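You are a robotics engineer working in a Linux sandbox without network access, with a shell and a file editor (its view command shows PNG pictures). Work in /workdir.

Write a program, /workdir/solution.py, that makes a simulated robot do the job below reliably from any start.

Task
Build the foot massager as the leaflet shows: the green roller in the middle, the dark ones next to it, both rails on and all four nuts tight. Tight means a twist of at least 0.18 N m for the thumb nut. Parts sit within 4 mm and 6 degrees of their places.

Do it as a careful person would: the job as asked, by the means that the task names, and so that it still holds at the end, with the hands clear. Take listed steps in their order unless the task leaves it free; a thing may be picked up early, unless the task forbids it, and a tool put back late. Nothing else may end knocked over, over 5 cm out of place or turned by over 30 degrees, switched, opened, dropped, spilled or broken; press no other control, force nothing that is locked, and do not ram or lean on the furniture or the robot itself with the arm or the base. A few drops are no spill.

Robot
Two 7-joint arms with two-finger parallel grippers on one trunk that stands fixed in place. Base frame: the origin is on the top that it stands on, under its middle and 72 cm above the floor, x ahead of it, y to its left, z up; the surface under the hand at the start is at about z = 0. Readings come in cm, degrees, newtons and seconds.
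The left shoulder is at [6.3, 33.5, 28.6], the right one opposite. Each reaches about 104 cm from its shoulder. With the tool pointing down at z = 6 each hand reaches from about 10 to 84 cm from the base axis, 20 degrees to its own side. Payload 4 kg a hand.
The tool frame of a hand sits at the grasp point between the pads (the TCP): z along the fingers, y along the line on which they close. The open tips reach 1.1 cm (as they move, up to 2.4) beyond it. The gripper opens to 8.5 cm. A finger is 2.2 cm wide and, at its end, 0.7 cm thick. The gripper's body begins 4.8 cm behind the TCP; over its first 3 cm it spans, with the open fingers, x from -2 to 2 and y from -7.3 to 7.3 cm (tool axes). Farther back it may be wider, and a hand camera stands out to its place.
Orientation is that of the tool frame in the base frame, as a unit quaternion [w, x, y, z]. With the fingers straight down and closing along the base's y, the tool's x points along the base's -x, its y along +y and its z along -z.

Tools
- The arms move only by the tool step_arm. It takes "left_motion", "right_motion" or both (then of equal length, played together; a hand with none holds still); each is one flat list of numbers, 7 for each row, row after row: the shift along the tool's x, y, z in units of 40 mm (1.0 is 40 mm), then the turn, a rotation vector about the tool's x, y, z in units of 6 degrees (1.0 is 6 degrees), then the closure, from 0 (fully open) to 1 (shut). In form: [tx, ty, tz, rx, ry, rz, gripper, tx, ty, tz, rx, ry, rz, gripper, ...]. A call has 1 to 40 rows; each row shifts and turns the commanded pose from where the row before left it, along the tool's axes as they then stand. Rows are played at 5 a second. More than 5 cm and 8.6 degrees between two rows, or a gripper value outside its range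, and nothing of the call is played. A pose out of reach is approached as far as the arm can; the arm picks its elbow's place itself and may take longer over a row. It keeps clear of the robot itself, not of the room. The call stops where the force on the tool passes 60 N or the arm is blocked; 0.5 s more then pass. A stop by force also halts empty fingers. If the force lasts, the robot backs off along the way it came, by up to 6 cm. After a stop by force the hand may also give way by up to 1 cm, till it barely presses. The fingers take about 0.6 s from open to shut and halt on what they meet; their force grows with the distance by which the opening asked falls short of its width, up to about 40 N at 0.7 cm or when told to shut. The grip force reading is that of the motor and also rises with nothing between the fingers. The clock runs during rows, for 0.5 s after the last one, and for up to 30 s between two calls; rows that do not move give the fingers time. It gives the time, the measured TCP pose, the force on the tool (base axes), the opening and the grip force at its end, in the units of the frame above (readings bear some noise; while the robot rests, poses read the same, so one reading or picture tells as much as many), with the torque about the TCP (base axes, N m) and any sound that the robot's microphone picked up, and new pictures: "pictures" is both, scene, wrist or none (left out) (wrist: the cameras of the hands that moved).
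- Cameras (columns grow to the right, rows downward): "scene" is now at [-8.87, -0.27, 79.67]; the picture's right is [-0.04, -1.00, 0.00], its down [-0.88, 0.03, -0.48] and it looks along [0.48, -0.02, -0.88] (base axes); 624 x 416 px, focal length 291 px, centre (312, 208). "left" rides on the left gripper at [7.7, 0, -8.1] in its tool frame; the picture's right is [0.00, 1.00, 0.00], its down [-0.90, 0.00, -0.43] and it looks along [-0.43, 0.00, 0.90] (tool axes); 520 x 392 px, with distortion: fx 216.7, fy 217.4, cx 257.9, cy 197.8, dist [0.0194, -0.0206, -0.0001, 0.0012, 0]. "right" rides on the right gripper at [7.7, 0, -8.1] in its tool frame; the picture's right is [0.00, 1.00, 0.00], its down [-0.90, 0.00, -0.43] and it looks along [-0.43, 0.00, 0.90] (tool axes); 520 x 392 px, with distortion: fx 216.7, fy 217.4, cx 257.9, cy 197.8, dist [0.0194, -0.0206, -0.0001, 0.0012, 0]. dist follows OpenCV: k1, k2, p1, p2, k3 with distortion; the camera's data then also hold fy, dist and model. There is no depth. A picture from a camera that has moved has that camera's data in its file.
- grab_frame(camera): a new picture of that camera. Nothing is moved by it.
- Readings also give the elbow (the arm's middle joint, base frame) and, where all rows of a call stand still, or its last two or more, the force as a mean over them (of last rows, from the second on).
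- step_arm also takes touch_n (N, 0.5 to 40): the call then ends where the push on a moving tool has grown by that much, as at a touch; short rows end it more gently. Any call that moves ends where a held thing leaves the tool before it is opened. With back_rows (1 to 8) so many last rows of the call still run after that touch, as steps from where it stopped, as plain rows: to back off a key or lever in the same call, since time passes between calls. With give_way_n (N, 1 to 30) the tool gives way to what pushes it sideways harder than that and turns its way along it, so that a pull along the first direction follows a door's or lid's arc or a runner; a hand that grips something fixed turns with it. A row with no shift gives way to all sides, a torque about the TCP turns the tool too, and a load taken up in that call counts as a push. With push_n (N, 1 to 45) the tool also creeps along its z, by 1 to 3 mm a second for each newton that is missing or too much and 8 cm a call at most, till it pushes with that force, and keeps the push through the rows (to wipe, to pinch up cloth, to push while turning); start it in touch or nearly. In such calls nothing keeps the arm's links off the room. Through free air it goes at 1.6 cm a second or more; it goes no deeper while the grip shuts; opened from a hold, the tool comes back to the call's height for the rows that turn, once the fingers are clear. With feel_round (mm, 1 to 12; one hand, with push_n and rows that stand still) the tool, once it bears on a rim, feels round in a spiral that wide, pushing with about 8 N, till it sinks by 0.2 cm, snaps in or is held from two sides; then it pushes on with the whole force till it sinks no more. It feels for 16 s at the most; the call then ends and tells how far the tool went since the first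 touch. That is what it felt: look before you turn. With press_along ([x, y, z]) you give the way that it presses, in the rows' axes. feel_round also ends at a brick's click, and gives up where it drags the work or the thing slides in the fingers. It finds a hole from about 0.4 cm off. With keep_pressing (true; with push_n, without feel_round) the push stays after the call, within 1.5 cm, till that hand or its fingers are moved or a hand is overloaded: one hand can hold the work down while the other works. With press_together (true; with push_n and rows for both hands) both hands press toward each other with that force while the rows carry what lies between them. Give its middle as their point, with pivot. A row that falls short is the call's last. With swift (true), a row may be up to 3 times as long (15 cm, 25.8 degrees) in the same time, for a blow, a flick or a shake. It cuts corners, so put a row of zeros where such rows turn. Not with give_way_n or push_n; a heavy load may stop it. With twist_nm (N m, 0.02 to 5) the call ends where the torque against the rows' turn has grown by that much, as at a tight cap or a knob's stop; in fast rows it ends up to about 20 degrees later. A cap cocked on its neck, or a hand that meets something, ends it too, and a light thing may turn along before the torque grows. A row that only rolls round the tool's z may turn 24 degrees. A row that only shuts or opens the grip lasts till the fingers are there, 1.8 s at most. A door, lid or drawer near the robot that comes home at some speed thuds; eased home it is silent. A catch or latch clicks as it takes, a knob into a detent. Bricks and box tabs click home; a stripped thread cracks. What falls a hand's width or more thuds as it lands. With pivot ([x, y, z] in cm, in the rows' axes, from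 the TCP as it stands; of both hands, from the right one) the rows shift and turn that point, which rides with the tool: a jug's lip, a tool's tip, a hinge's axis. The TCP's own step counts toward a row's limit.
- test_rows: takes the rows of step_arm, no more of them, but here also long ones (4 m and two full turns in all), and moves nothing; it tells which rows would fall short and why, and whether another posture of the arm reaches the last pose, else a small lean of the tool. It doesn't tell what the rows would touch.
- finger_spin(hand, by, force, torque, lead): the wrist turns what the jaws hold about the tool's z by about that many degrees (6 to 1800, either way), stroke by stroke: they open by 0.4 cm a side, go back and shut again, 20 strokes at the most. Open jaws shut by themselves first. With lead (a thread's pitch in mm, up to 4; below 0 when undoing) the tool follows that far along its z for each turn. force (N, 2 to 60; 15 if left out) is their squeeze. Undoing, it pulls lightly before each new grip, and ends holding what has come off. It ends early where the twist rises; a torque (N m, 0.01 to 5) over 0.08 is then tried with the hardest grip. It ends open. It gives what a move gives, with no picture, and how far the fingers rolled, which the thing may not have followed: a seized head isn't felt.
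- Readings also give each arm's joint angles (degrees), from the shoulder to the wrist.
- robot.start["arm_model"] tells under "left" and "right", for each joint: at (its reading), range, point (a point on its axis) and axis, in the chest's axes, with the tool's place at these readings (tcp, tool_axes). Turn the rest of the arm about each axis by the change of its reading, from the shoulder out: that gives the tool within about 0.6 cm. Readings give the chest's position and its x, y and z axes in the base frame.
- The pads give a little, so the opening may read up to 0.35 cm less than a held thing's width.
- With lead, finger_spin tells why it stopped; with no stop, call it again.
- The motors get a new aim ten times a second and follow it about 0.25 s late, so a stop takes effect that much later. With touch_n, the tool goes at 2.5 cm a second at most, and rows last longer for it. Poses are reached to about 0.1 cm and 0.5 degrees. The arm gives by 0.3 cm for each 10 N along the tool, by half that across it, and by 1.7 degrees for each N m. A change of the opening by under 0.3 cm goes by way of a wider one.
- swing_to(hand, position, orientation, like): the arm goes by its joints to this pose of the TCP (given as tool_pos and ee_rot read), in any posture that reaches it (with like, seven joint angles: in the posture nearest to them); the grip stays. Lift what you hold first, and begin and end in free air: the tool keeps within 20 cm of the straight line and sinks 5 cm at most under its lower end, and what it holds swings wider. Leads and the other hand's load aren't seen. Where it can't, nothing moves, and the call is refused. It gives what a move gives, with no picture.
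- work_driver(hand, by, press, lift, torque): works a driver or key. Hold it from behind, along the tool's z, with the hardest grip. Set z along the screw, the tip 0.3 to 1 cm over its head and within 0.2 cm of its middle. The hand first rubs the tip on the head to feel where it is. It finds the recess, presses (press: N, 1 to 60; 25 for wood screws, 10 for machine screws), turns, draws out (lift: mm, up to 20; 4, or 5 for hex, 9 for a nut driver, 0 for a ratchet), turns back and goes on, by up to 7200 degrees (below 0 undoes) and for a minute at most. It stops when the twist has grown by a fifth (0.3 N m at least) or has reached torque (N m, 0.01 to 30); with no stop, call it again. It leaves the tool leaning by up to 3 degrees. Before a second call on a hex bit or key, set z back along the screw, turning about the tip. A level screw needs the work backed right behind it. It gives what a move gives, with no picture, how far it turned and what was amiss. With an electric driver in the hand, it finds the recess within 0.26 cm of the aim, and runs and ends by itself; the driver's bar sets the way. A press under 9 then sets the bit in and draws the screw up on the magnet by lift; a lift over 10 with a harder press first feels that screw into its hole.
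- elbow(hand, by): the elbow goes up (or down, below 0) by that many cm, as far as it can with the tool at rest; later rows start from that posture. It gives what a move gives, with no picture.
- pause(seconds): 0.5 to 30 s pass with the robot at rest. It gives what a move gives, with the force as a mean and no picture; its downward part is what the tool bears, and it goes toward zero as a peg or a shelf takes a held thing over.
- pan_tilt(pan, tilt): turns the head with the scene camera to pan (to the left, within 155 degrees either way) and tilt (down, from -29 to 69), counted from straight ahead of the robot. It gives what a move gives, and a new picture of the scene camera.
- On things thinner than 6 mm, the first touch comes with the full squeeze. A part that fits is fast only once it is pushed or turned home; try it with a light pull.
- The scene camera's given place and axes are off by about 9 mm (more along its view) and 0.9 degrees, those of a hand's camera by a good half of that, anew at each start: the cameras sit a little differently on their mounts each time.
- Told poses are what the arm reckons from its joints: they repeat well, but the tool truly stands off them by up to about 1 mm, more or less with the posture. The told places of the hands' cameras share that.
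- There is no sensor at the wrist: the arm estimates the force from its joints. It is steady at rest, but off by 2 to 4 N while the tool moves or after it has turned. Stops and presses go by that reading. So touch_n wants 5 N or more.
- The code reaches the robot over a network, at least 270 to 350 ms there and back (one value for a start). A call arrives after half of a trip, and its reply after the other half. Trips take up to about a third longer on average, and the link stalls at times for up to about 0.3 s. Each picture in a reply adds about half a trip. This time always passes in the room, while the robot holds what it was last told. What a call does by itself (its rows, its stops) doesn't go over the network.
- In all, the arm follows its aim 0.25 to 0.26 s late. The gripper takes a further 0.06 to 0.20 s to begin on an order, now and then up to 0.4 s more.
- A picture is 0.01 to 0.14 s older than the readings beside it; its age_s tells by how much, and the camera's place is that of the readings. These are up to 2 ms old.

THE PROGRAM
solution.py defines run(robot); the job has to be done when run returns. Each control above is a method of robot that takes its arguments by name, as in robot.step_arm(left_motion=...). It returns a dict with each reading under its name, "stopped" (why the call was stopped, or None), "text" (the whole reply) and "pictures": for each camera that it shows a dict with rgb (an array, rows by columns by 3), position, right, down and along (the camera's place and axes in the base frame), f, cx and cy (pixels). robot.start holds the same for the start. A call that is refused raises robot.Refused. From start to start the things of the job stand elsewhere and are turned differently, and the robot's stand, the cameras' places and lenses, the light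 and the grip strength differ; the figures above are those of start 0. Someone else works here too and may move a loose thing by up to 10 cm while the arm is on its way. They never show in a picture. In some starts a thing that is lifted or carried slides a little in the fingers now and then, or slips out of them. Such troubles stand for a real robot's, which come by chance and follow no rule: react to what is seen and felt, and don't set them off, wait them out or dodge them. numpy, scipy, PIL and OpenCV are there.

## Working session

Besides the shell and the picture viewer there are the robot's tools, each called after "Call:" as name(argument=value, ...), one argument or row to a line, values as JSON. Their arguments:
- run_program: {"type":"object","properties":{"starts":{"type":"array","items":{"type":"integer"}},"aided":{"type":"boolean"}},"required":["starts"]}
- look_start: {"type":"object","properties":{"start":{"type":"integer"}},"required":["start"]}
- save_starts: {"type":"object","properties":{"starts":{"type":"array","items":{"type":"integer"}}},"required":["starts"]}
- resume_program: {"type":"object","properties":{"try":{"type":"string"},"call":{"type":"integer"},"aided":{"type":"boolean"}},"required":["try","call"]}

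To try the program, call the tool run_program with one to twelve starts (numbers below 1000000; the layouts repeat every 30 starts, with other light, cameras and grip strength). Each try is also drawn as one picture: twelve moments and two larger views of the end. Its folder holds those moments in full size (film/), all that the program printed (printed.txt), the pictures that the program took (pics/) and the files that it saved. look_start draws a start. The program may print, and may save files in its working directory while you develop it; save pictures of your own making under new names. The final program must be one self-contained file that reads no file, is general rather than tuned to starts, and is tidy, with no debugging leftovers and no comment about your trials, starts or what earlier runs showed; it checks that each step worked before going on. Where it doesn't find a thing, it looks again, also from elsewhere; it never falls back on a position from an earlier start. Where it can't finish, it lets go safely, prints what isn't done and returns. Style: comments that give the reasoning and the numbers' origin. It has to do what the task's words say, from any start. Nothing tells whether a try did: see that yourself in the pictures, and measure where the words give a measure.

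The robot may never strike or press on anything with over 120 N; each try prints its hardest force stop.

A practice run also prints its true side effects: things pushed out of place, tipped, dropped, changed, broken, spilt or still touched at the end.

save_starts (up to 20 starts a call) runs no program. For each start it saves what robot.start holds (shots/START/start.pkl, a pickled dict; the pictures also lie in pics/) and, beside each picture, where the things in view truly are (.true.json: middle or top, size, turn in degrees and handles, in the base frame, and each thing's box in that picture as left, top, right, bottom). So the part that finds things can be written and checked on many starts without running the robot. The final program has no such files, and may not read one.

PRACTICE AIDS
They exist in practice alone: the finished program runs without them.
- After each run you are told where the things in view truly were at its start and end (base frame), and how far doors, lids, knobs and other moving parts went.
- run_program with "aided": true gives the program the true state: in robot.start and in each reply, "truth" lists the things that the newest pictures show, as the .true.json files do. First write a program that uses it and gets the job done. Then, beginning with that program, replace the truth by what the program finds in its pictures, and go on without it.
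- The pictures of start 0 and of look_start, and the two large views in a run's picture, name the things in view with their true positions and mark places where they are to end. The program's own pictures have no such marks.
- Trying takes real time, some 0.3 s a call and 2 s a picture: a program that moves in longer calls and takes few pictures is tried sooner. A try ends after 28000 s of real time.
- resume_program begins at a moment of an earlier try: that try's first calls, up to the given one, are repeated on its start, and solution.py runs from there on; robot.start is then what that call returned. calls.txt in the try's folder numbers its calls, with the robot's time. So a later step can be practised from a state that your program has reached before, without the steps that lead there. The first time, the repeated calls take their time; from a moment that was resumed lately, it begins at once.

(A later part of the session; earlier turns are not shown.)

```bash
cd /workdir && sed -n 420,803p src/g_job.py
```

```text
        # Looks from the sides give its height and tilt. A rail's roll needs both sides.
        above = plan.tool @ pose(-2, 0, -10)
        above = raised(above, max(0, 15.5 - above[2, 3]))
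        sides = [pose(*s * 8 * unit(above[:3, 1] * [1, 1, 0])) @ above for s in (-1, 1)]
        points, blocks = arm.points(), self.obstacles()
        sides = [T for T in sides if norm(arm.wrist(T)) < FARTHEST and clearance(apply(T, points), blocks) > 1]
        sides.sort(key=lambda T: norm(T[:2, 3] - arm.T[:2, 3]))
        arm.width = 6.5
        for T in sides[:1 + (kind == 'rail')] or [above]:
            views.append(self.move(arm, T, look=True) if views else self.travel(arm, T, look=True))
        for _ in range(4):
            arm.width = plan.opening
            views.append(self.move(arm, plan.tool @ pose(z=-6.5), look=True))
            self.loose[kind] = [T for T in self.loose[kind] if T is not part]
            seemed, part = part, fit_loose(kind, part, views, self.obstacles() + self.floors())
            if part is None:
                self.doubts.append((kind, seemed))
                raise Mishap(f'the {kind} is not where it seemed to be')
            plan = self.plan(kind, part, places, [arm])
            if plan is None:
                raise Mishap(f'the {arm.name} arm cannot grip the {kind}')
            self.attempt = plan
            off = six(inv(arm.T) @ plan.tool @ pose(z=-6.5))
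            if norm(off[:3]) < 1.5 and norm(off[3:]) < 20:
                break
        return part, plan

    def drag(self, kind, part, plan):
        """Draws a part that lies too near to something for a finger to pass a little away from that,
        with the shut fingertips pressed on it. Returns whether there was a way to do so."""
        arm, points, blocks = plan.arm, apply(part, part_points(kind)), self.obstacles()
        shift = max((pose(*apply(pose(rz=a), [2.5, 0, 0])) for a in range(0, 360, 15)),
                    key=lambda shift: clearance(apply(shift, points), blocks))
        press = hand_at(*part[:2, 3], points[:, 2].max() + tip(0), facing_and_lean(plan.tool)[0])
        if not (clearance(apply(shift, points), blocks) > 2 and arm.reaches(press) and arm.reaches(shift @ press)):
            return False
        arm.width = 0
        self.move(arm, raised(press, 3), raised(press, 1.2))
        self.feel(arm, raised(press, -.8), .3)
        self.play({arm: arm.rows([shift @ arm.T], .4)}, push_n=6)
        self.move(arm, raised(arm.T, 4), step=1.5)
        self.loose[kind].append(shift @ part)
        return True

    def pick(self, kind, places):
        """Takes up a loose part of that kind and returns the arm that holds it."""
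        for drags_left in (2, 1, 0):
            part, plan = self.inspect(kind, *self.choose(kind, places), places)
            if plan.gap > .25 or not drags_left or not self.drag(kind, part, plan):
                break
        arm = plan.arm
        arm.width = plan.opening
        self.move(arm, plan.tool @ pose(z=-4))
        short = self.feel(arm, plan.tool, force=8)
        if short > .5:
            raise Mishap(f'the fingers met something on their way to the {kind}')
        if short:
            self.move(arm, arm.T @ pose(z=-.15))
        self.set_fingers(arm, 0)
        # A rail that is 0.07 too wide is caught by its corners, where it can snap round.
        slack = .07 + .04 * len(self.failures) if kind == 'rail' else .3
        if not -.25 < arm.opening - plan.width < slack:
            raise Mishap(f'the fingers did not close on the {kind} as they should')
        arm.load, arm.grip = kind, plan.grip @ inv(plan.tool) @ arm.measured
        self.move(arm, raised(arm.T, 2.5), step=1)
        return arm

    def see_load(self, arm, view):
        """Measures how the part lies in the fingers. The pads fix it sideways; it can slide and tip."""
        kind, prior = arm.load, view.tool @ inv(arm.grip)
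        if kind == 'nut':
            shape, sigmas = Hole(), ([.2, .08, .03, .3, 2, 0], [.4, .08, .4, .3, 15, 0])
        else:
            shape, sigmas = SHAPES[kind], ([.25, .08, .15, .2, 1.2, .4], [1.2, .08, .6, .2, 7, .4])
        T, share = best_fit(shape, prior, [view], [(pose(), sigmas[0], 0), (pose(), sigmas[1], .05)])
        if share < .45:
            raise Mishap(f'the {kind} does not lie in the fingers as it should')
        arm.grip = inv(T) @ view.tool
        view.hide(apply(T, part_points(kind)), 2)

    def line_up(self, arm, place, hover):
        """Brings the load to `hover` from its place and measures both in one picture.
        Returns the pose that the load is to have there."""
        for _ in range(5):
            found = self.best_goal(arm, arm.load, arm.grip, [place])
            if found is None:
                raise Mishap(f'the {arm.load} cannot be put in place with this grip')
            on_frame = inv(self.frame) @ found[2]
            tool = self.frame @ hover @ on_frame @ arm.grip
            near = norm(six(inv(arm.T) @ tool)) < 8
            view = self.move(arm, tool, look=True) if near else self.travel(arm, tool, look=True)
            self.see_load(arm, view)
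            if self.see_frame(arm, view):
                off = six(inv(arm.T) @ self.frame @ hover @ on_frame @ arm.grip)
                if norm(off[:3]) < .7 and norm(off[3:]) < 2.5:
                    return self.frame @ on_frame
        raise Mishap(f'the {arm.load} could not be lined up')

    def height_over(self, arm, goal):
        """How far the load is above its goal."""
        return (arm.measured @ inv(arm.grip))[2, 3] - goal[2, 3]

    def let_go(self, arm, spare=1.2):
        self.set_fingers(arm, arm.opening + spare)
        self.move(arm, arm.T @ pose(z=-4), step=1.5)

    def free_spot(self, arm):
        """The nearest pose in which the load can lie free and be taken again, or None."""
        kind, blocks, floors = arm.load, self.obstacles(), self.floors()
        now = arm.T @ inv(arm.grip)
        hand, part = hand_points(arm.opening + 1.6), part_points(kind)
        x0, y0 = self.middle
        spots = [(x, y, a) for x in np.arange(19, x0 + 10, 2) for y in np.arange(y0 - 44, y0 + 45, 2)
                 for a in range(0, 360, 30)]
        spots.sort(key=lambda s: np.hypot(s[0] - now[0, 3], s[1] - now[1, 3])
                   + abs(wrap(s[2] - heading(now[:, 0]))) / 30)
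        # A nut that lay upside down can only be turned onto its rim in one go.
        # A rail that was on edge is let go at a slant, from which it falls flat.
        turns = {'nut': [pose(ry=a) for a in (90, -90, 102, -102)], 'rail': [pose(rx=a) for a in (50, -50)]}
        for turn in [pose()] + turns.get(kind, []):
            if slant(turn @ arm.grip) < 120:
                continue
            rest = -min(apply(turn, part)[:, 2].min(), apply(turn @ arm.grip, hand)[:, 2].min() - .1)
            for x, y, a in spots:
                on_tray = any(abs(apply(inv(T), [x, y, 0]))[:2].max() < 13 for T in self.trays.values())
                T = pose(x, y, rest + .5 * on_tray, rz=a) @ turn
                plumb = hand_at(x, y, 3, heading(arm.wrist(hand_at(x, y, 3))))
                tool = T @ arm.grip
                if (arm.reaches(tool) and arm.reaches(plumb) and clearance(apply(T, part), blocks) > 1.8
                        and clearance(apply(tool, hand), blocks) > .7 and clearance(apply(tool, hand), floors) > 0):
                    return T
        return None

    def put_down(self, arm):
        """Lays the load down on a free spot."""
        kind = arm.load
        self.move(arm, raised(arm.T, 3), step=1.5)
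        T = self.free_spot(arm)
        if T is None:
            raise Mishap(f'there is no free spot for the {kind}')
        self.travel(arm, raised(T @ arm.grip, 2))
        self.feel(arm, raised(T @ arm.grip, -.2), .4)
        self.let_go(arm, 1.6)

    def take(self, kind, places):
        """Picks up a part with a grip that lets it go to one of these places. Returns the arm and that place."""
        for _ in range(4):
            arm = self.pick(kind, places)
            found = self.best_goal(arm, kind, arm.grip, places)
            if found:
                return arm, found[1]
            self.put_down(arm)
        raise Mishap(f'the {kind} could not be gripped in a useful way')

    def reach_down(self, arm, on_frame, opening):
        """Takes the open fingers down to a pose that is given in the frame's axes."""
        arm.width = opening
        for _ in range(3):
            if self.see_frame(arm, self.travel(arm, raised(self.frame @ on_frame, 5), look=True)):
                self.move(arm, raised(self.frame @ on_frame, 2.5))
                if self.feel(arm, self.frame @ on_frame, force=8) < .5:
                    return
                break
        raise Mishap('the fingers did not get to their place on the frame')

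    def nearest_hand(self, poses):
        """The arm, and that one of these poses in the frame's axes, which take the least moving."""
        ways = [(norm(six(inv(arm.T) @ self.frame @ T) * [1, 1, 1, .1, .1, .1]), arm, T)
                for arm in self.arms for T in poses if arm.reaches(self.frame @ T)]
        if not ways:
            raise Mishap('the frame is out of reach')
        return min(ways, key=lambda way: way[0])[1:]

    # ------------------------------------------------------------ the steps of the leaflet

    def mount_roller(self, kind):
        free = [slot for slot, name in ROLLERS.items() if name == kind and slot not in self.slots]
        arm, slot = self.take(kind, free)
        nudge, grip = 0, None
        for _ in range(4):
            goal = self.line_up(arm, slot, pose(z=5.2))
            # It has 0.1 of room at each end. The end that met a wall has been tipped up in the fingers.
            if grip is not None:
                nudge += .05 * np.clip(six(grip @ inv(arm.grip))[4], -1, 1)
            goal, grip = goal @ pose(x=nudge), arm.grip
            self.move(arm, raised(goal, 3) @ arm.grip, step=1)
            self.feel(arm, raised(goal, -.3) @ arm.grip)
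            if self.height_over(arm, goal) < .35:
                break
            self.move(arm, raised(arm.T, 5.2 - self.height_over(arm, goal)), step=1)
        else:
            raise Mishap(f'the {kind} roller does not go into its slot')
        self.shove(arm, 1)
        self.let_go(arm)
        T, share = fit(SHAPES[kind], self.slot_pose(slot), [.3, .3, .4, 0, 3, 2], [self.look(arm)])
        off = six(inv(self.slot_pose(slot)) @ T)
        if share < .5 or norm(off[:3]) > .6 or norm(off[4:]) > 4:
            raise Mishap(f'the {kind} roller does not lie in its slot')
        self.slots.append(slot)

    def shove(self, arm, side):
        """Slides the gripped roller away from the wall on that side. A roller reaches as high as
        the rails, and one that is off centre by its 0.1 of play would hold the rail up."""
        self.move(arm, pose(*self.frame[:3, 1] * -side * .25) @ raised(arm.T, .05))

    def shove_rollers(self, side):
        grip = DOWN @ pose(z=.9 - tip(WIDTHS['jade']))
        for slot in sorted(self.slots):
            arm, tool = self.nearest_hand([pose(slot * PITCH, 0, AXLE_Z, rz=a) @ grip for a in (90, -90)])
            self.reach_down(arm, tool, 4.7)
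            self.set_fingers(arm, 0)
            self.shove(arm, side)
            self.set_fingers(arm, 4.6)
            self.move(arm, raised(arm.T, 4), step=1.5)
        self.shoved_from = side

    def mount_rail(self, side):
        if self.shoved_from != side:
            self.shove_rollers(side)
        arm, _ = self.take('rail', [side])
        # Its holes are only 0.12 wider than the studs, so after a miss try round about.
        for dx, dy in ((0, 0), (0, 0), (.1, 0), (-.1, 0), (0, .1), (0, -.1), (.15, .15), (-.15, -.15)):
            # Look from beside the wall, which the rail would hide from right above.
            goal = self.line_up(arm, side, pose(0, -2.6 * side, 3)) @ pose(dx, dy)
            self.move(arm, raised(goal, 3) @ arm.grip, raised(goal, 2.5) @ arm.grip, step=1)
            self.feel(arm, raised(goal, 1.2) @ arm.grip, .3)
            # A stud under one end tips the rail in the fingers before any force is felt.
            self.see_load(arm, self.look(arm))
            holes = apply(arm.measured @ inv(arm.grip), [[-STUD_X, 0, -.45], [STUD_X, 0, -.45]])
            if holes[:, 2].max() - self.frame[2, 3] < STUD_TOP - .35:
                break
            self.move(arm, raised(arm.T, 2), step=1)
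        else:
            raise Mishap('the rail does not go onto its studs')
        outward = pose(*self.frame[:3, 1] * side * .06)
        self.feel(arm, outward @ raised(arm.T, -.25 - self.height_over(arm, goal)), .3)
        self.let_go(arm, .9)
        self.rails.append(side)

    def check_rail(self, side):
        """Sees that the rail lies flat on its wall. One that does not is put on again."""
        for _ in range(2):
            arm, above = self.nearest_hand([pose(0, side * STUD_Y, RAIL_Z, rz=a) @ pose(-3, 0, 9) @ DOWN
                                            for a in (0, 180)])
            arm.width = OPEN
            views = [self.travel(arm, self.frame @ pose(y=side * aside) @ above, look=True) for aside in (-7, 3)]
            T, share = fit(SHAPES['rail'], self.rail_pose(side), [.2, .2, .4, 6, 2, .4], views)
            off = six(inv(self.rail_pose(side)) @ T)
            if share > .5 and abs(off[2]) < .27 and abs(off[4]) < 1.5:
                self.flat.append(side)
                return
            if share < .5 or off[2] > 1:                # this is not a roller holding it up
                break
            self.shove_rollers(side)
        self.rails.remove(side)
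        raise Mishap('a rail does not lie flat on its wall')

    def gauge_nut(self, arm, stud):
        """Stands the held nut on the rail for a moment. One picture cannot tell how deep it sits in
        the fingers, and that is needed to tell the stud's tip from the start of its thread."""
        inward = pose(x=-4.5 * stud[0])                 # so far that the fingers clear the stud
        goal = self.line_up(arm, stud, inward @ pose(z=2.2))
        spot = self.frame @ inward @ inv(self.frame) @ goal
        self.move(arm, raised(spot, .8) @ arm.grip, step=1)
        if not self.feel(arm, raised(spot, -.8) @ arm.grip, .25):
            raise Mishap('the nut did not meet the rail')
        arm.grip = pose(z=self.height_over(arm, goal)) @ arm.grip
        self.move(arm, raised(arm.T, 2.2), step=1)

    def mount_nut(self):
        arm, stud = self.take('nut', [stud for stud in STUDS if stud not in self.nuts])
        for dx, dy in ((0, 0), (.15, 0), (-.15, 0), (0, 0), (0, .15), (0, -.15)):
            if dx == dy == 0:
                self.gauge_nut(arm, stud)
            goal = self.line_up(arm, stud, pose(z=2.2)) @ pose(dx, dy)
            self.move(arm, raised(goal, 1.6) @ arm.grip, step=1)
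            self.feel(arm, raised(goal, .2) @ arm.grip, .25)
            # The thread starts 0.6 above the tight place; on the stud's tip the nut is at 1.2.
            if self.height_over(arm, goal) > .85:
                self.play({arm: [arm.still()] * 2}, push_n=8, feel_round=3, press_along=(-arm.T[2, :3]).tolist())
            if self.height_over(arm, goal) < .85:
                self.let_go(arm)
                self.nuts.append(stud)
                return
            self.move(arm, raised(arm.T, 1), step=1)
        raise Mishap('the nut does not go onto its stud')

    def spin(self, arm, by, **limit):
        """Turns the nut along its thread, whose pitch is 1 mm. Returns whether it came to the torque."""
        reply = self.robot.finger_spin(hand=arm.name, by=by, lead=float(np.sign(by)), **limit)
        arm.read(reply)
        arm.settle(True)
        arm.width = min(OPEN, arm.opening)
        return 'torque' in (reply['stopped'] or '')

    def nut_height(self, arm, stud):
        """Feels with shut fingers how far the nut is above its tight place."""
        self.move(arm, raised(arm.T, 3), step=1.5)
        self.set_fingers(arm, 0)
        top = NUT_Z + .9 + tip(0)
        self.feel(arm, raised(arm.T, top - .9 - arm.T[2, 3]), .3)
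        height = arm.T[2, 3] - top
        self.move(arm, raised(arm.T, 3), step=1.5)
        return height

    def tighten(self, stud):
        grip = pose(stud[0] * STUD_X, stud[1] * STUD_Y, NUT_Z + .4 + tip(WIDTHS['nut']) - .3)
        arm, tool = self.nearest_hand([grip @ pose(rz=a) @ DOWN for a in (0, 90, 180, 270)])
        self.reach_down(arm, tool, 4.2)
        # It has 6.2 turns to go. Strokes that watch the torque are slow, so they come last.
        self.spin(arm, 1700)
        tight = any(self.spin(arm, 1200, torque=TORQUE) for _ in range(3))
        height = self.nut_height(arm, stud)
        if tight and abs(height) < .3:
            self.tight.append(stud)
            return
        if tight and height > 0:                        # jammed on its thread: undo it
            self.reach_down(arm, tool, 4.2)
            self.spin(arm, -1500)
        if not -.3 < height < .45:
            self.nuts.remove(stud)
        raise Mishap('the nut did not get tight')

    # ------------------------------------------------------------ the whole job

    def steps(self):
        """What is still to do, in the leaflet's order, as (description, method, arguments)."""
        steps = [(f'put in a {kind} roller', self.mount_roller, kind)
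                 for slot, kind in ROLLERS.items() if slot not in self.slots]
        for side in (1, -1):
            steps += [('put on a rail', self.mount_rail, side)] * (side not in self.rails)
            steps += [('see that the rail lies flat', self.check_rail, side)] * (side not in self.flat)
        steps += [('tighten a nut', self.tighten, stud) for stud in self.nuts if stud not in self.tight]
        return steps + [('put on and tighten a nut', self.mount_nut)] * self.missing('nut')

    def clear_up(self):
        """Leaves both hands empty and clear of the work."""
        for arm in self.arms:
            for lay_down in (self.put_down, self.put_down, self.lower):
                try:
                    if arm.load:
                        lay_down(arm)
                except Mishap as mishap:
                    print(f'While clearing up: {mishap}.')
            if arm.T[2, 3] < 15:
                self.set_fingers(arm, min(OPEN, max(arm.opening + 1, 3)))
                self.play({arm: arm.rows([arm.T @ pose(z=-5)], 1.5)})
        self.loose = {kind: [] for kind in WIDTHS}

    def lower(self, arm):
        """Sets the load down right where it is."""
        self.feel(arm, raised(arm.T, -arm.T[2, 3]))
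        self.set_fingers(arm, arm.opening + 2)

    def build(self):
        """Does step after step. After a mishap it clears up, looks again and starts that step over."""
        self.get_bearings()
        fewest, tries = np.inf, 0
        while self.steps() and tries < 10:
            _, step, *arguments = self.steps()[0]
            self.attempt = None
            try:
                self.untwist()
                step(*arguments)
            except (Mishap, self.robot.Refused) as mishap:
                print(f'Trying again: {mishap}.')
                self.failures += [self.attempt] if self.attempt else []
                self.clear_up()
            left = len(self.steps()) + self.missing('nut')      # a nut that is off has two steps to go
            tries += 1
            if left < fewest:
                fewest, tries, self.failures = left, 0, []


def run(robot):
    job = Job(robot)
    try:
        job.build()
    except Mishap as mishap:
        print(f'Giving up: {mishap}.')
        job.clear_up()
    job.look_from([job.rest_pose(arm) for arm in job.arms])
    undone = [step[0] for step in job.steps()]
    print('Not done: ' + '; '.join(undone) + '.' if undone else 'The foot massager is built.')
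```

```bash
cd /workdir && cat src/c_view.py src/d_search.py
```

```text
# ---------------------------------------------------------------- pictures

class View:
    """One picture of a hand camera. `mount` is that camera's error on its mount."""

    def __init__(self, picture, tool, width, mount):
        self.rgb = picture['rgb'].astype(np.float32)
        self.told = np.eye(4)
        axes = np.array([picture['right'], picture['down'], picture['along']]).T
        self.told[:3, :3] = Rotation.from_matrix(axes).as_matrix()
        self.told[:3, 3] = picture['position']
        self.tool, self.mount = tool, mount
        self.focal = np.array([picture['f'], picture['fy']])
        self.centre = np.array([picture['cx'], picture['cy']])
        self.dist = picture['dist']
        # Brightness and two colour differences; brass on wood shows mainly in the latter.
        r, g, b = cv2.split(self.rgb)
        self.tones = np.dstack([(r + g + b) / 3, r - g, g - b])
        self.level = cv2.GaussianBlur(self.tones[..., 0], (0, 0), 4) + 20
        self.clear = np.zeros(self.level.shape, np.uint8)
        self.clear[4:-55, 4:-4] = 1                     # the gripper's body fills the last rows
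        for side in (-1, 1):
            pad, back, link = (corners(box) for box in finger_boxes(width))
            root = corners((-2, 2, 0, 5, -7.5, -7.5))
            for points in (np.vstack([pad, back]), np.vstack([link, root])):
                self.hide(apply(self.tool, points * [1, side, 1]), 3 if mount.any() else 12)

    @property
    def camera(self):
        return self.told @ pose(*self.mount)

    def project(self, points):
        C = apply(inv(self.camera), points)
        x, y = (C[..., k] / np.maximum(C[..., 2], .3) for k in (0, 1))
        r2 = np.minimum(x * x + y * y, 3)               # the lens model holds inside the picture only
        k1, k2, p1, p2, k3 = self.dist
        gain = 1 + r2 * (k1 + r2 * (k2 + r2 * k3))
        return np.stack([x * gain + 2 * p1 * x * y + p2 * (r2 + 2 * x * x),
                         y * gain + p1 * (r2 + 2 * y * y) + 2 * p2 * x * y], -1) * self.focal + self.centre

    def hide(self, points, margin=3):
        """Disregards what lies behind the hull of these points."""
        hull = cv2.convexHull(self.project(points).astype(np.int32))
        cv2.fillConvexPoly(self.clear, hull, 0)
        cv2.polylines(self.clear, [hull], True, 0, 2 * margin)

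    def without(self, hulls):
        """A copy that disregards what lies behind each of these sets of points."""
        view = copy.copy(self)
        view.clear = self.clear.copy()
        for points in hulls:
            ahead = points[apply(inv(self.camera), points)[:, 2] > 4]
            if len(ahead) > 2:
                view.hide(ahead)
        return view

    def sees(self, pixels):
        return sample(self.clear, pixels, cv2.INTER_NEAREST) > 0

    def trace(self, shape, T):
        """The shape's outline points that are in sight, their pixels and the edges' normals there."""
        P, D = shape.outline(apply(inv(T), self.camera[:3, 3]))
        pixels = self.project(apply(T, P))
        normals = unit(self.project(apply(T, P + .02 * D)) - pixels)[:, ::-1] * [1, -1]
        seen = self.sees(pixels)
        return P[seen], pixels[seen], normals[seen]

    def share_in_sight(self, shape, T):
        return len(self.trace(shape, T)[0]) / len(shape.outline(apply(inv(T), self.camera[:3, 3]))[0])

    def edges(self, shape, T, reach):
        """Looks across the outline, `reach` pixels each way, for the edge that is really there."""
        P, pixels, normals = self.trace(shape, T)
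        steps = np.arange(-reach - 1.5, reach + 1.6, .25)
        across = pixels[:, None] + steps[:, None] * normals[:, None]
        along = (normals[:, ::-1] * [1, -1])[:, None]
        profile = sum(sample(self.tones, across + k * along, cv2.INTER_CUBIC) for k in (-1, 0, 1)) / 3
        slope = norm(ndimage.gaussian_filter1d(profile, 2, axis=1, order=1), axis=2) * 4
        slope /= sample(self.level, pixels)[:, None]
        inner = slope[:, 6:-6]
        peaks = (inner >= slope[:, 5:-7]) & (inner >= slope[:, 7:-5])
        merit = peaks * inner * np.exp(-.7 * (steps[6:-6] / reach) ** 2)
        rows, best = np.arange(len(P)), merit.argmax(1) + 6
        a, b, c = (slope[rows, best + k] for k in (-1, 0, 1))
        offset = steps[best] + np.clip(.125 * (a - c) / np.minimum(a - 2 * b + c, -1e-9), -.2, .2)
        # A change of 1 % a pixel is grain or wood figure, one of 5 % is surely an edge.
        weight = np.clip((b - .01) / .04, 0, 1) * peaks.any(1)
        return P, pixels + offset[:, None] * normals, normals, weight

    def flow(self):
        return edge_field(self.tones, self.level, 1.2)


def sample(image, pixels, how=cv2.INTER_LINEAR):
    """The image at these pixels, and zero outside it."""
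    shape = pixels.shape[:-1] + image.shape[2:]
    if pixels.size == 0:
        return np.zeros(shape, image.dtype)
    grid = pixels.astype(np.float32).reshape(len(pixels), -1, 2)
    return cv2.remap(image, grid, None, how).reshape(shape)


def edge_field(tones, level, blur):
    """Each pixel's edge as a complex number of twice its angle, so that dark-to-light and
    light-to-dark count alike and clutter cancels; its size levels off at 1."""
    tones = cv2.GaussianBlur(tones, (0, 0), .7)
    slope = (cv2.Sobel(tones, -1, 1, 0) + 1j * cv2.Sobel(tones, -1, 0, 1)) / (8 * level[..., None])
    field = (slope ** 2).sum(2) / ((abs(slope) ** 2).sum(2) + .04 ** 2)
    return ndimage.gaussian_filter(field, blur).astype(np.complex64)


def misfit(view, T, edges):
    P, found, normals, _ = edges
    return ((view.project(apply(T, P)) - found) * normals).sum(1)


def descend(x, sigma, residuals, weights, scale):
    """Gauss-Newton steps on residuals in pixels, robust beyond `scale`, with x held to zero by sigma."""
    for _ in range(3):
        r = residuals(x)
        J = np.array([(residuals(x + 1e-3 * e) - r) / 1e-3 for e in np.eye(len(x))])
        # Neighbouring edge points share their errors, so each counts as one of a pixel's noise.
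        Jw = J * weights / (1 + (r / scale) ** 2)
        x = x - np.linalg.solve(Jw @ J.T + np.diag(sigma ** -2.), Jw @ r + x / sigma ** 2)
    return x


def support(shape, T, views):
    """The share of the outline in sight that lies on real edges."""
    hits = []
    for view in views:
        edges = view.edges(shape, T, 2)
        hits.append(edges[3] * np.exp(-(misfit(view, T, edges) / 1.2) ** 2))
    hits = np.concatenate(hits)
    return hits.sum() / (len(hits) + 5)


def fit(shape, prior, sigma, views, tries=4):
    """The pose near `prior` whose outline fits the pictures best, and its support.
    sigma tells how far off the prior may be, along and about the shape's own axes."""
    sigma = np.maximum(sigma, 1e-3)
    # Rate many poses roughly first: ribs and slots repeat, so there are false fits close by.
    guesses = np.random.default_rng(0).normal(size=(6000, 6)) * sigma
    guesses[0] = 0
    rating = -.003 * ((guesses / sigma) ** 2).sum(1)
    for view in views:
        P, pixels, normals = view.trace(shape, prior)
        if len(P) > 5:
            few = slice(None, None, 1 + len(P) // 200)
            J = np.array([view.project(apply(prior @ pose(*(.01 * e)), P[few])) - pixels[few] for e in np.eye(6)])
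            field = (view.flow() * view.clear).astype(np.complex64)
            seen = sample(np.dstack([field.real, field.imag]), pixels[few] + np.tensordot(guesses, J / .01, 1))
            wanted = (normals[few] @ [1, 1j]) ** 2
            rating += (seen[..., 0] * wanted.real + seen[..., 1] * wanted.imag).mean(1) / len(views)
    results = []
    for _ in range(tries):
        x = guesses[rating.argmax()]
        rating[norm((guesses - x) / sigma, axis=1) < .8] = -9
        for reach in (4, 3, 2, 1.5):
            edges = [view.edges(shape, prior @ pose(*x), reach) for view in views]
            x = descend(x, sigma,
                        lambda x: np.concatenate([misfit(v, prior @ pose(*x), e) for v, e in zip(views, edges)]),
                        np.concatenate([e[3] for e in edges]), reach / 3)
        share = support(shape, prior @ pose(*x), views)
        results.append((share - .003 * ((x / sigma) ** 2).sum(), share, prior @ pose(*x)))
    _, share, T = max(results, key=lambda result: result[0])
    return T, share


def calibrate(views, frame):
    """Finds the camera's error on its mount from pictures of the frame from several sides.
    The views share one `mount`, which is set. Returns the frame's pose and its support."""
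    shape, mount = Frame(), views[0].mount
    places = [fit(shape, frame, [.6, .6, .5, 1, 1, 1.5], [view], 6)[0] for view in views]
    sigma = np.array([2, 2, .05, .1, .1, 3] + [.5] * 3 + [.8] * 3)
    x = np.r_[np.zeros(6), mount]

    def residuals(x):
        mount[:] = x[6:]
        return np.concatenate([misfit(v, frame @ pose(*x[:6]), e) for v, e in zip(views, edges)])

    for reach, scale in ((1.5, 5), (3, 1), (2, .6), (1.5, .5)):
        edges = [view.edges(shape, place, reach) for view, place in zip(views, places)]
        x = descend(x, sigma, residuals, np.concatenate([e[3] for e in edges]), scale)
        mount[:] = x[6:]
        places = [frame @ pose(*x[:6])] * len(views)
    return places[0], support(shape, places[0], views)


# ---------------------------------------------------------------- searching the table

CELL = .25                 # the size of a pixel of the top view


def ramp(x, low, high):
    return np.clip((x - low) / (high - low), 0, 1)


def colours(view, pixels):
    """The logarithm of these pixels' colours over the table's, which takes out the light's cast."""
    log = np.log(view.rgb[view.clear > 0] + 6)
    red, yellow = log[:, 0] - log[:, 1], log[:, 1] - log[:, 2]
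    wood = (red > .08) & (red < .45) & (yellow > .2) & (yellow < .7) & (log[:, 0] > 4.4)
    rgb = sample(cv2.GaussianBlur(view.rgb, (0, 0), .6), pixels)
    burnt_out = .4 * ramp(rgb.min(-1, keepdims=True), 190, 240)     # brighter than it can read
    return np.log(rgb + 6) + burnt_out - np.median(log[wood] if wood.any() else log, 0)


def likeness(kind, log, blur):
    """How much each pixel looks like that kind, 0 to 1, from the logarithm of its colour over
    the table's. `blur` is the number of pixels in half a centimetre."""
    light, red, yellow = log.mean(-1), log[..., 0] - log[..., 1], log[..., 1] - log[..., 2]
    # White gloss on the table lowers `yellow` twice as much as `red`, so this leaves gloss out.
    redder = red - .5 * yellow
    busy = cv2.GaussianBlur(abs(light - cv2.GaussianBlur(light, (0, 0), .8 * blur)), (0, 0), blur)
    return {
        'frame': lambda: -.3 * np.maximum(likeness('tray', log, blur), likeness('leaflet', log, blur)),
        'tray': lambda: ramp(red, -.15, -.3) * ramp(light, 0, -.2),
        'leaflet': lambda: ramp(yellow, -.15, -.3) * ramp(light, -.7, -.4),
        'jade': lambda: ramp(red, -.1, -.25) * ramp(busy, .05, .12) * ramp(light, -.9, -.5),
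        'ribbed': lambda: ramp(redder, .15, .35) * ramp(light, -.5, -.9),
        'toothed': lambda: ramp(abs(red - .03), .2, .1) * ramp(abs(yellow), .3, .15) * ramp(busy, .03, .08),
        'rail': lambda: ramp(redder, .05, .18),
        'nut': lambda: np.maximum(ramp(yellow - red, .12, .35) * ramp(red, -.32, -.2), ramp(light, .5, .8)),
    }[kind]().astype(np.float32)


# For each kind: the height at which it shows, the half-sizes of its coloured patch, the turns to try.
LOOKS = {
    'frame': (WALL_TOP, 13.4, 8.3, range(-90, 90, 3)),
    'tray': (.5, 14.5, 13, range(-20, 21, 4)),
    'leaflet': (0, 1, 21, range(-20, 21, 4)),
    'jade': (2.5, 6.4, 1.6, range(0, 180, 6)),
    'ribbed': (2.5, 6.4, 1.7, range(0, 180, 6)),
    'toothed': (2.5, 6.4, 1.7, range(0, 180, 6)),
    'rail': (1.8, 13.5, 1, range(0, 180, 3)),
    'nut': (2, 1.25, 1.25, [0]),
}


def top_view(views, z):
    """The pictures laid on the plane at height z, each spot taken from the camera nearest to it."""
    grid = np.stack(np.meshgrid(np.arange(-4, 62, CELL), np.arange(-76, 76, CELL), z, indexing='ij'), -1)[:, :, 0]
    log, nearest = np.zeros(grid.shape, np.float32), np.full(grid.shape[:2], 60.)
    for view in views:
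        pixels, distance = view.project(grid), norm(grid - view.camera[:3, 3], axis=2)
        better = view.sees(pixels) & (distance < nearest)
        log[better], nearest[better] = colours(view, pixels)[better], distance[better]
    return grid, log, cv2.erode((nearest < 60).astype(np.uint8), np.ones((5, 5)))


def candidates(kind, views, count, rise=0, shape=None, about=0):
    """The most likely places of that kind, best first, by its colour and its outline from above.
    `rise` is how much higher than on the table it is looked for, `about` its likely heading."""
    height, long, wide, turns = LOOKS[kind]
    turns = about + np.array(turns)
    grid, log, seen = top_view(views, height + rise)
    colour = likeness(kind, log, .5 / CELL) * seen
    tones = np.dstack([log.mean(2), log[..., 0] - log[..., 1], log[..., 1] - log[..., 2]])
    field = edge_field(tones, np.ones(seen.shape), 1) * seen
    half = int(np.hypot(long, wide) / CELL) + 8
    offsets = np.stack(np.mgrid[-half:half + 1, -half:half + 1], -1) * CELL
    shape = shape or SHAPES.get(kind)
    scores = []
    for turn in turns:
        T = pose(rz=turn)
        x, y = np.moveaxis(abs(offsets @ T[:2, :2]), -1, 0)
        outside = np.hypot(x, y) - long if kind == 'nut' else np.maximum(x - long, y - wide)
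        inner, ring = outside < 0, (outside > .3) & (outside < 1.5)
        if kind == 'leaflet':                           # more of it lies behind its lowest strip
            ring &= offsets @ T[:2, 0] < long
        contrast = 0 if kind == 'frame' else .7         # the frame has the table's own colour
        score = signal.correlate(colour, inner / inner.sum() - contrast * ring / ring.sum(), 'same', 'fft')
        if shape:
            P, D = shape.outline(np.array([.01, .01, 999]))
            cells, D = np.round(apply(T, P)[:, :2] / CELL).astype(int) + half, apply(T, D)
            template = np.zeros(inner.shape, np.complex64)
            np.add.at(template, tuple(cells.T), (D[:, 0] - 1j * D[:, 1]) ** 2 / len(P))
            score += signal.correlate(field, template, 'same', 'fft').real
        scores.append(score)
    best, which = np.max(scores, 0), np.argmax(scores, 0)
    # The frame also matches itself a slot further on, so its neighbours stay in the running.
    apart = (3, 3) if kind == 'frame' else (1.7 * long, 1.7 * wide)
    found = []
    for _ in range(count):
        cell = np.unravel_index(best.argmax(), best.shape)
        T = pose(*grid[cell], rz=turns[which[cell]])
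        found.append((best[cell], T))
        best[(abs(apply(inv(T), grid)[..., :2]) < apart).all(2)] = -9
    return found


def colour_share(kind, T, views):
    """How much of the part, at this pose, has the colour of its kind, in the picture that shows it best."""
    _, long, wide, _ = LOOKS[kind]
    x, y = np.meshgrid(np.arange(-long - 1, long + 1, CELL / 2), np.arange(-wide - 1, wide + 1, CELL / 2))
    inner = (abs(np.hypot(x, y) - .75) < .25) if kind == 'nut' else (abs(x) < long - .3) & (abs(y) < .6 * wide)
    face = levelled(T) if kind == 'nut' else T
    points = apply(face, np.dstack([x, y, 0 * x + .9 * abs(T[2, 2]) * (kind == 'nut')]))
    shares = []
    for view in views:
        pixels = view.project(points)
        seen = likeness(kind, colours(view, pixels), 1 / CELL)[inner & view.sees(pixels)]
        shares.append(seen.sum() / (len(seen) + .1 * inner.sum()))
    return max(shares)


def best_fit(shape, T, views, guesses):
    """The best of several fits. Each guess is (turn from T, sigma, handicap for being unusual)."""
    fits = [(fit(shape, T @ turn, sigma, views, 2), handicap) for turn, sigma, handicap in guesses]
    return max(fits, key=lambda f: f[0][1] - f[1])[0]


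def levelled(T):
    """The same place and heading, without any tilt."""
    return pose(*T[:3, 3], rz=heading(T[:, 0]))


def unrolled(T):
    """The same place and x axis, with the y axis level."""
    return levelled(T) @ pose(ry=-np.degrees(np.arcsin(T[2, 0])))


def slant(T):
    """The angle between a pose's z axis and the vertical."""
    return np.degrees(np.arccos(np.clip(T[2, 2], -1, 1)))


def fit_anyhow(kind, T, views, blocks):
    """Fits a part that looks as if it lay at T. One that has fallen may lie higher or lean, so
    unless the fit is good, its ends are also tried at other heights along their lines of sight.
    Of those fits only such count as rest on the blocks."""
    shape, long = SHAPES[kind], LOOKS[kind][1]
    sigma = {'rail': [1, .4, .6, 12, 4, 1.5], 'nut': [.3, .3, .3, 3, 3, 0]}.get(kind, [.5, .4, .5, 0, 5, 3])
    fits = [fit(shape, T, sigma, views, 2)]
    if fits[0][1] < .75 and colour_share(kind, T, views) > .35:
        eye = min((view.camera[:3, 3] for view in views), key=lambda eye: norm(eye - T[:3, 3]))
        rays = apply(T, [[-long, 0, 0], [long, 0, 0]]) - eye
        levels = np.linspace(1.5, 5.5 + long / 4, 3)    # what leans on the frame ends above it
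        for heights in np.arange(1.4, 7)[:, None] if kind == 'nut' else itertools.product(levels, repeat=2):
            a, b = eye + rays * ((heights - eye[2]) / rays[:, 2])[:, None]
            guess = pose(*(a + b) / 2, rz=heading(b - a)) @ pose(ry=-np.degrees(np.arcsin(unit(b - a)[2])))
            found, share = fit(shape, guess, sigma, views, 1)
            if is_borne(kind, found, blocks):
                fits.append((found, share - (.12 if kind == 'nut' else .05)))
    return max(fits, key=lambda f: f[1])


def fit_close(kind, T, views):
    """Fits a part that lies about at T, on any of its sides."""
    shape = SHAPES[kind]
    if kind == 'nut':
        T, flat, tipped = pose(*T[:3, 3]), [.4, .4, .3, 0, 0, 0], [.4, .4, .3, 12, 12, 0]
        fits = [best_fit(shape, T, views, [(pose(), flat, 0), (pose(), tipped, .04), (pose(rx=180), flat, .02)])]
        if fits[0][1] < .68:                            # it may lie on its rim, or on its rim and its boss
            turns = [pose(rz=a) @ pose(rx=b) for a in range(0, 360, 45) for b in (52, 90)]
            fits.append(best_fit(shape, T, views, [(turn, tipped, 0) for turn in turns]))
        return max(fits, key=lambda f: f[1])
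    if kind == 'rail':                                  # it may lean on something or stand on its edge
        rolls = (0, -22, 22, -45, 45, -68, 68, 90)
        for sigma in ([1, .6, .6, 8, 4, 2], [.4, .2, .2, 8, 1.5, .7]):      # first its line, then its roll
            T, share = best_fit(shape, unrolled(T), views, [(pose(rx=a), sigma, abs(a) / 3000) for a in rolls])
        return T @ pose(rx=180 * (T[2, 2] < 0)), share
    T, _ = fit(shape, unrolled(T), [.5, .4, .5, 0, 5, 3], views)
    # A fit that is off by a whole piece matches everywhere but at the ends.
    shifts = [pose(x=k * 12.8 / PIECES[kind]) for k in range(-2, 3)]
    return best_fit(shape, T, views, [(shift, [.1, .1, .2, 0, 1, .7], 0) for shift in shifts])


def fit_loose(kind, T, views, blocks):
    """The pose of the part that seemed to lie at T, from close pictures. None if it isn't there."""
    shape = SHAPES[kind]
    found, share = fit_close(kind, T, views)
    if share < .68:
        T, _ = fit_anyhow(kind, pose(*found[:3, 3]) if kind == 'nut' else unrolled(found), views, blocks)
        found, share = max((found, share), fit_close(kind, T, views), key=lambda f: f[1])
    # True fits reach 0.6 or more in both, a rail's 0.75; a wrong place stays under 0.45 in colour.
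    there = share > (.64 if kind == 'rail' else .52) and colour_share(kind, found, views) > .5
    still_there = support(shape, found, views[-1:]) > .4 and (
        kind == 'nut' or colour_share(kind, found, views[-1:]) > .35)
    return found if there and still_there else None
```

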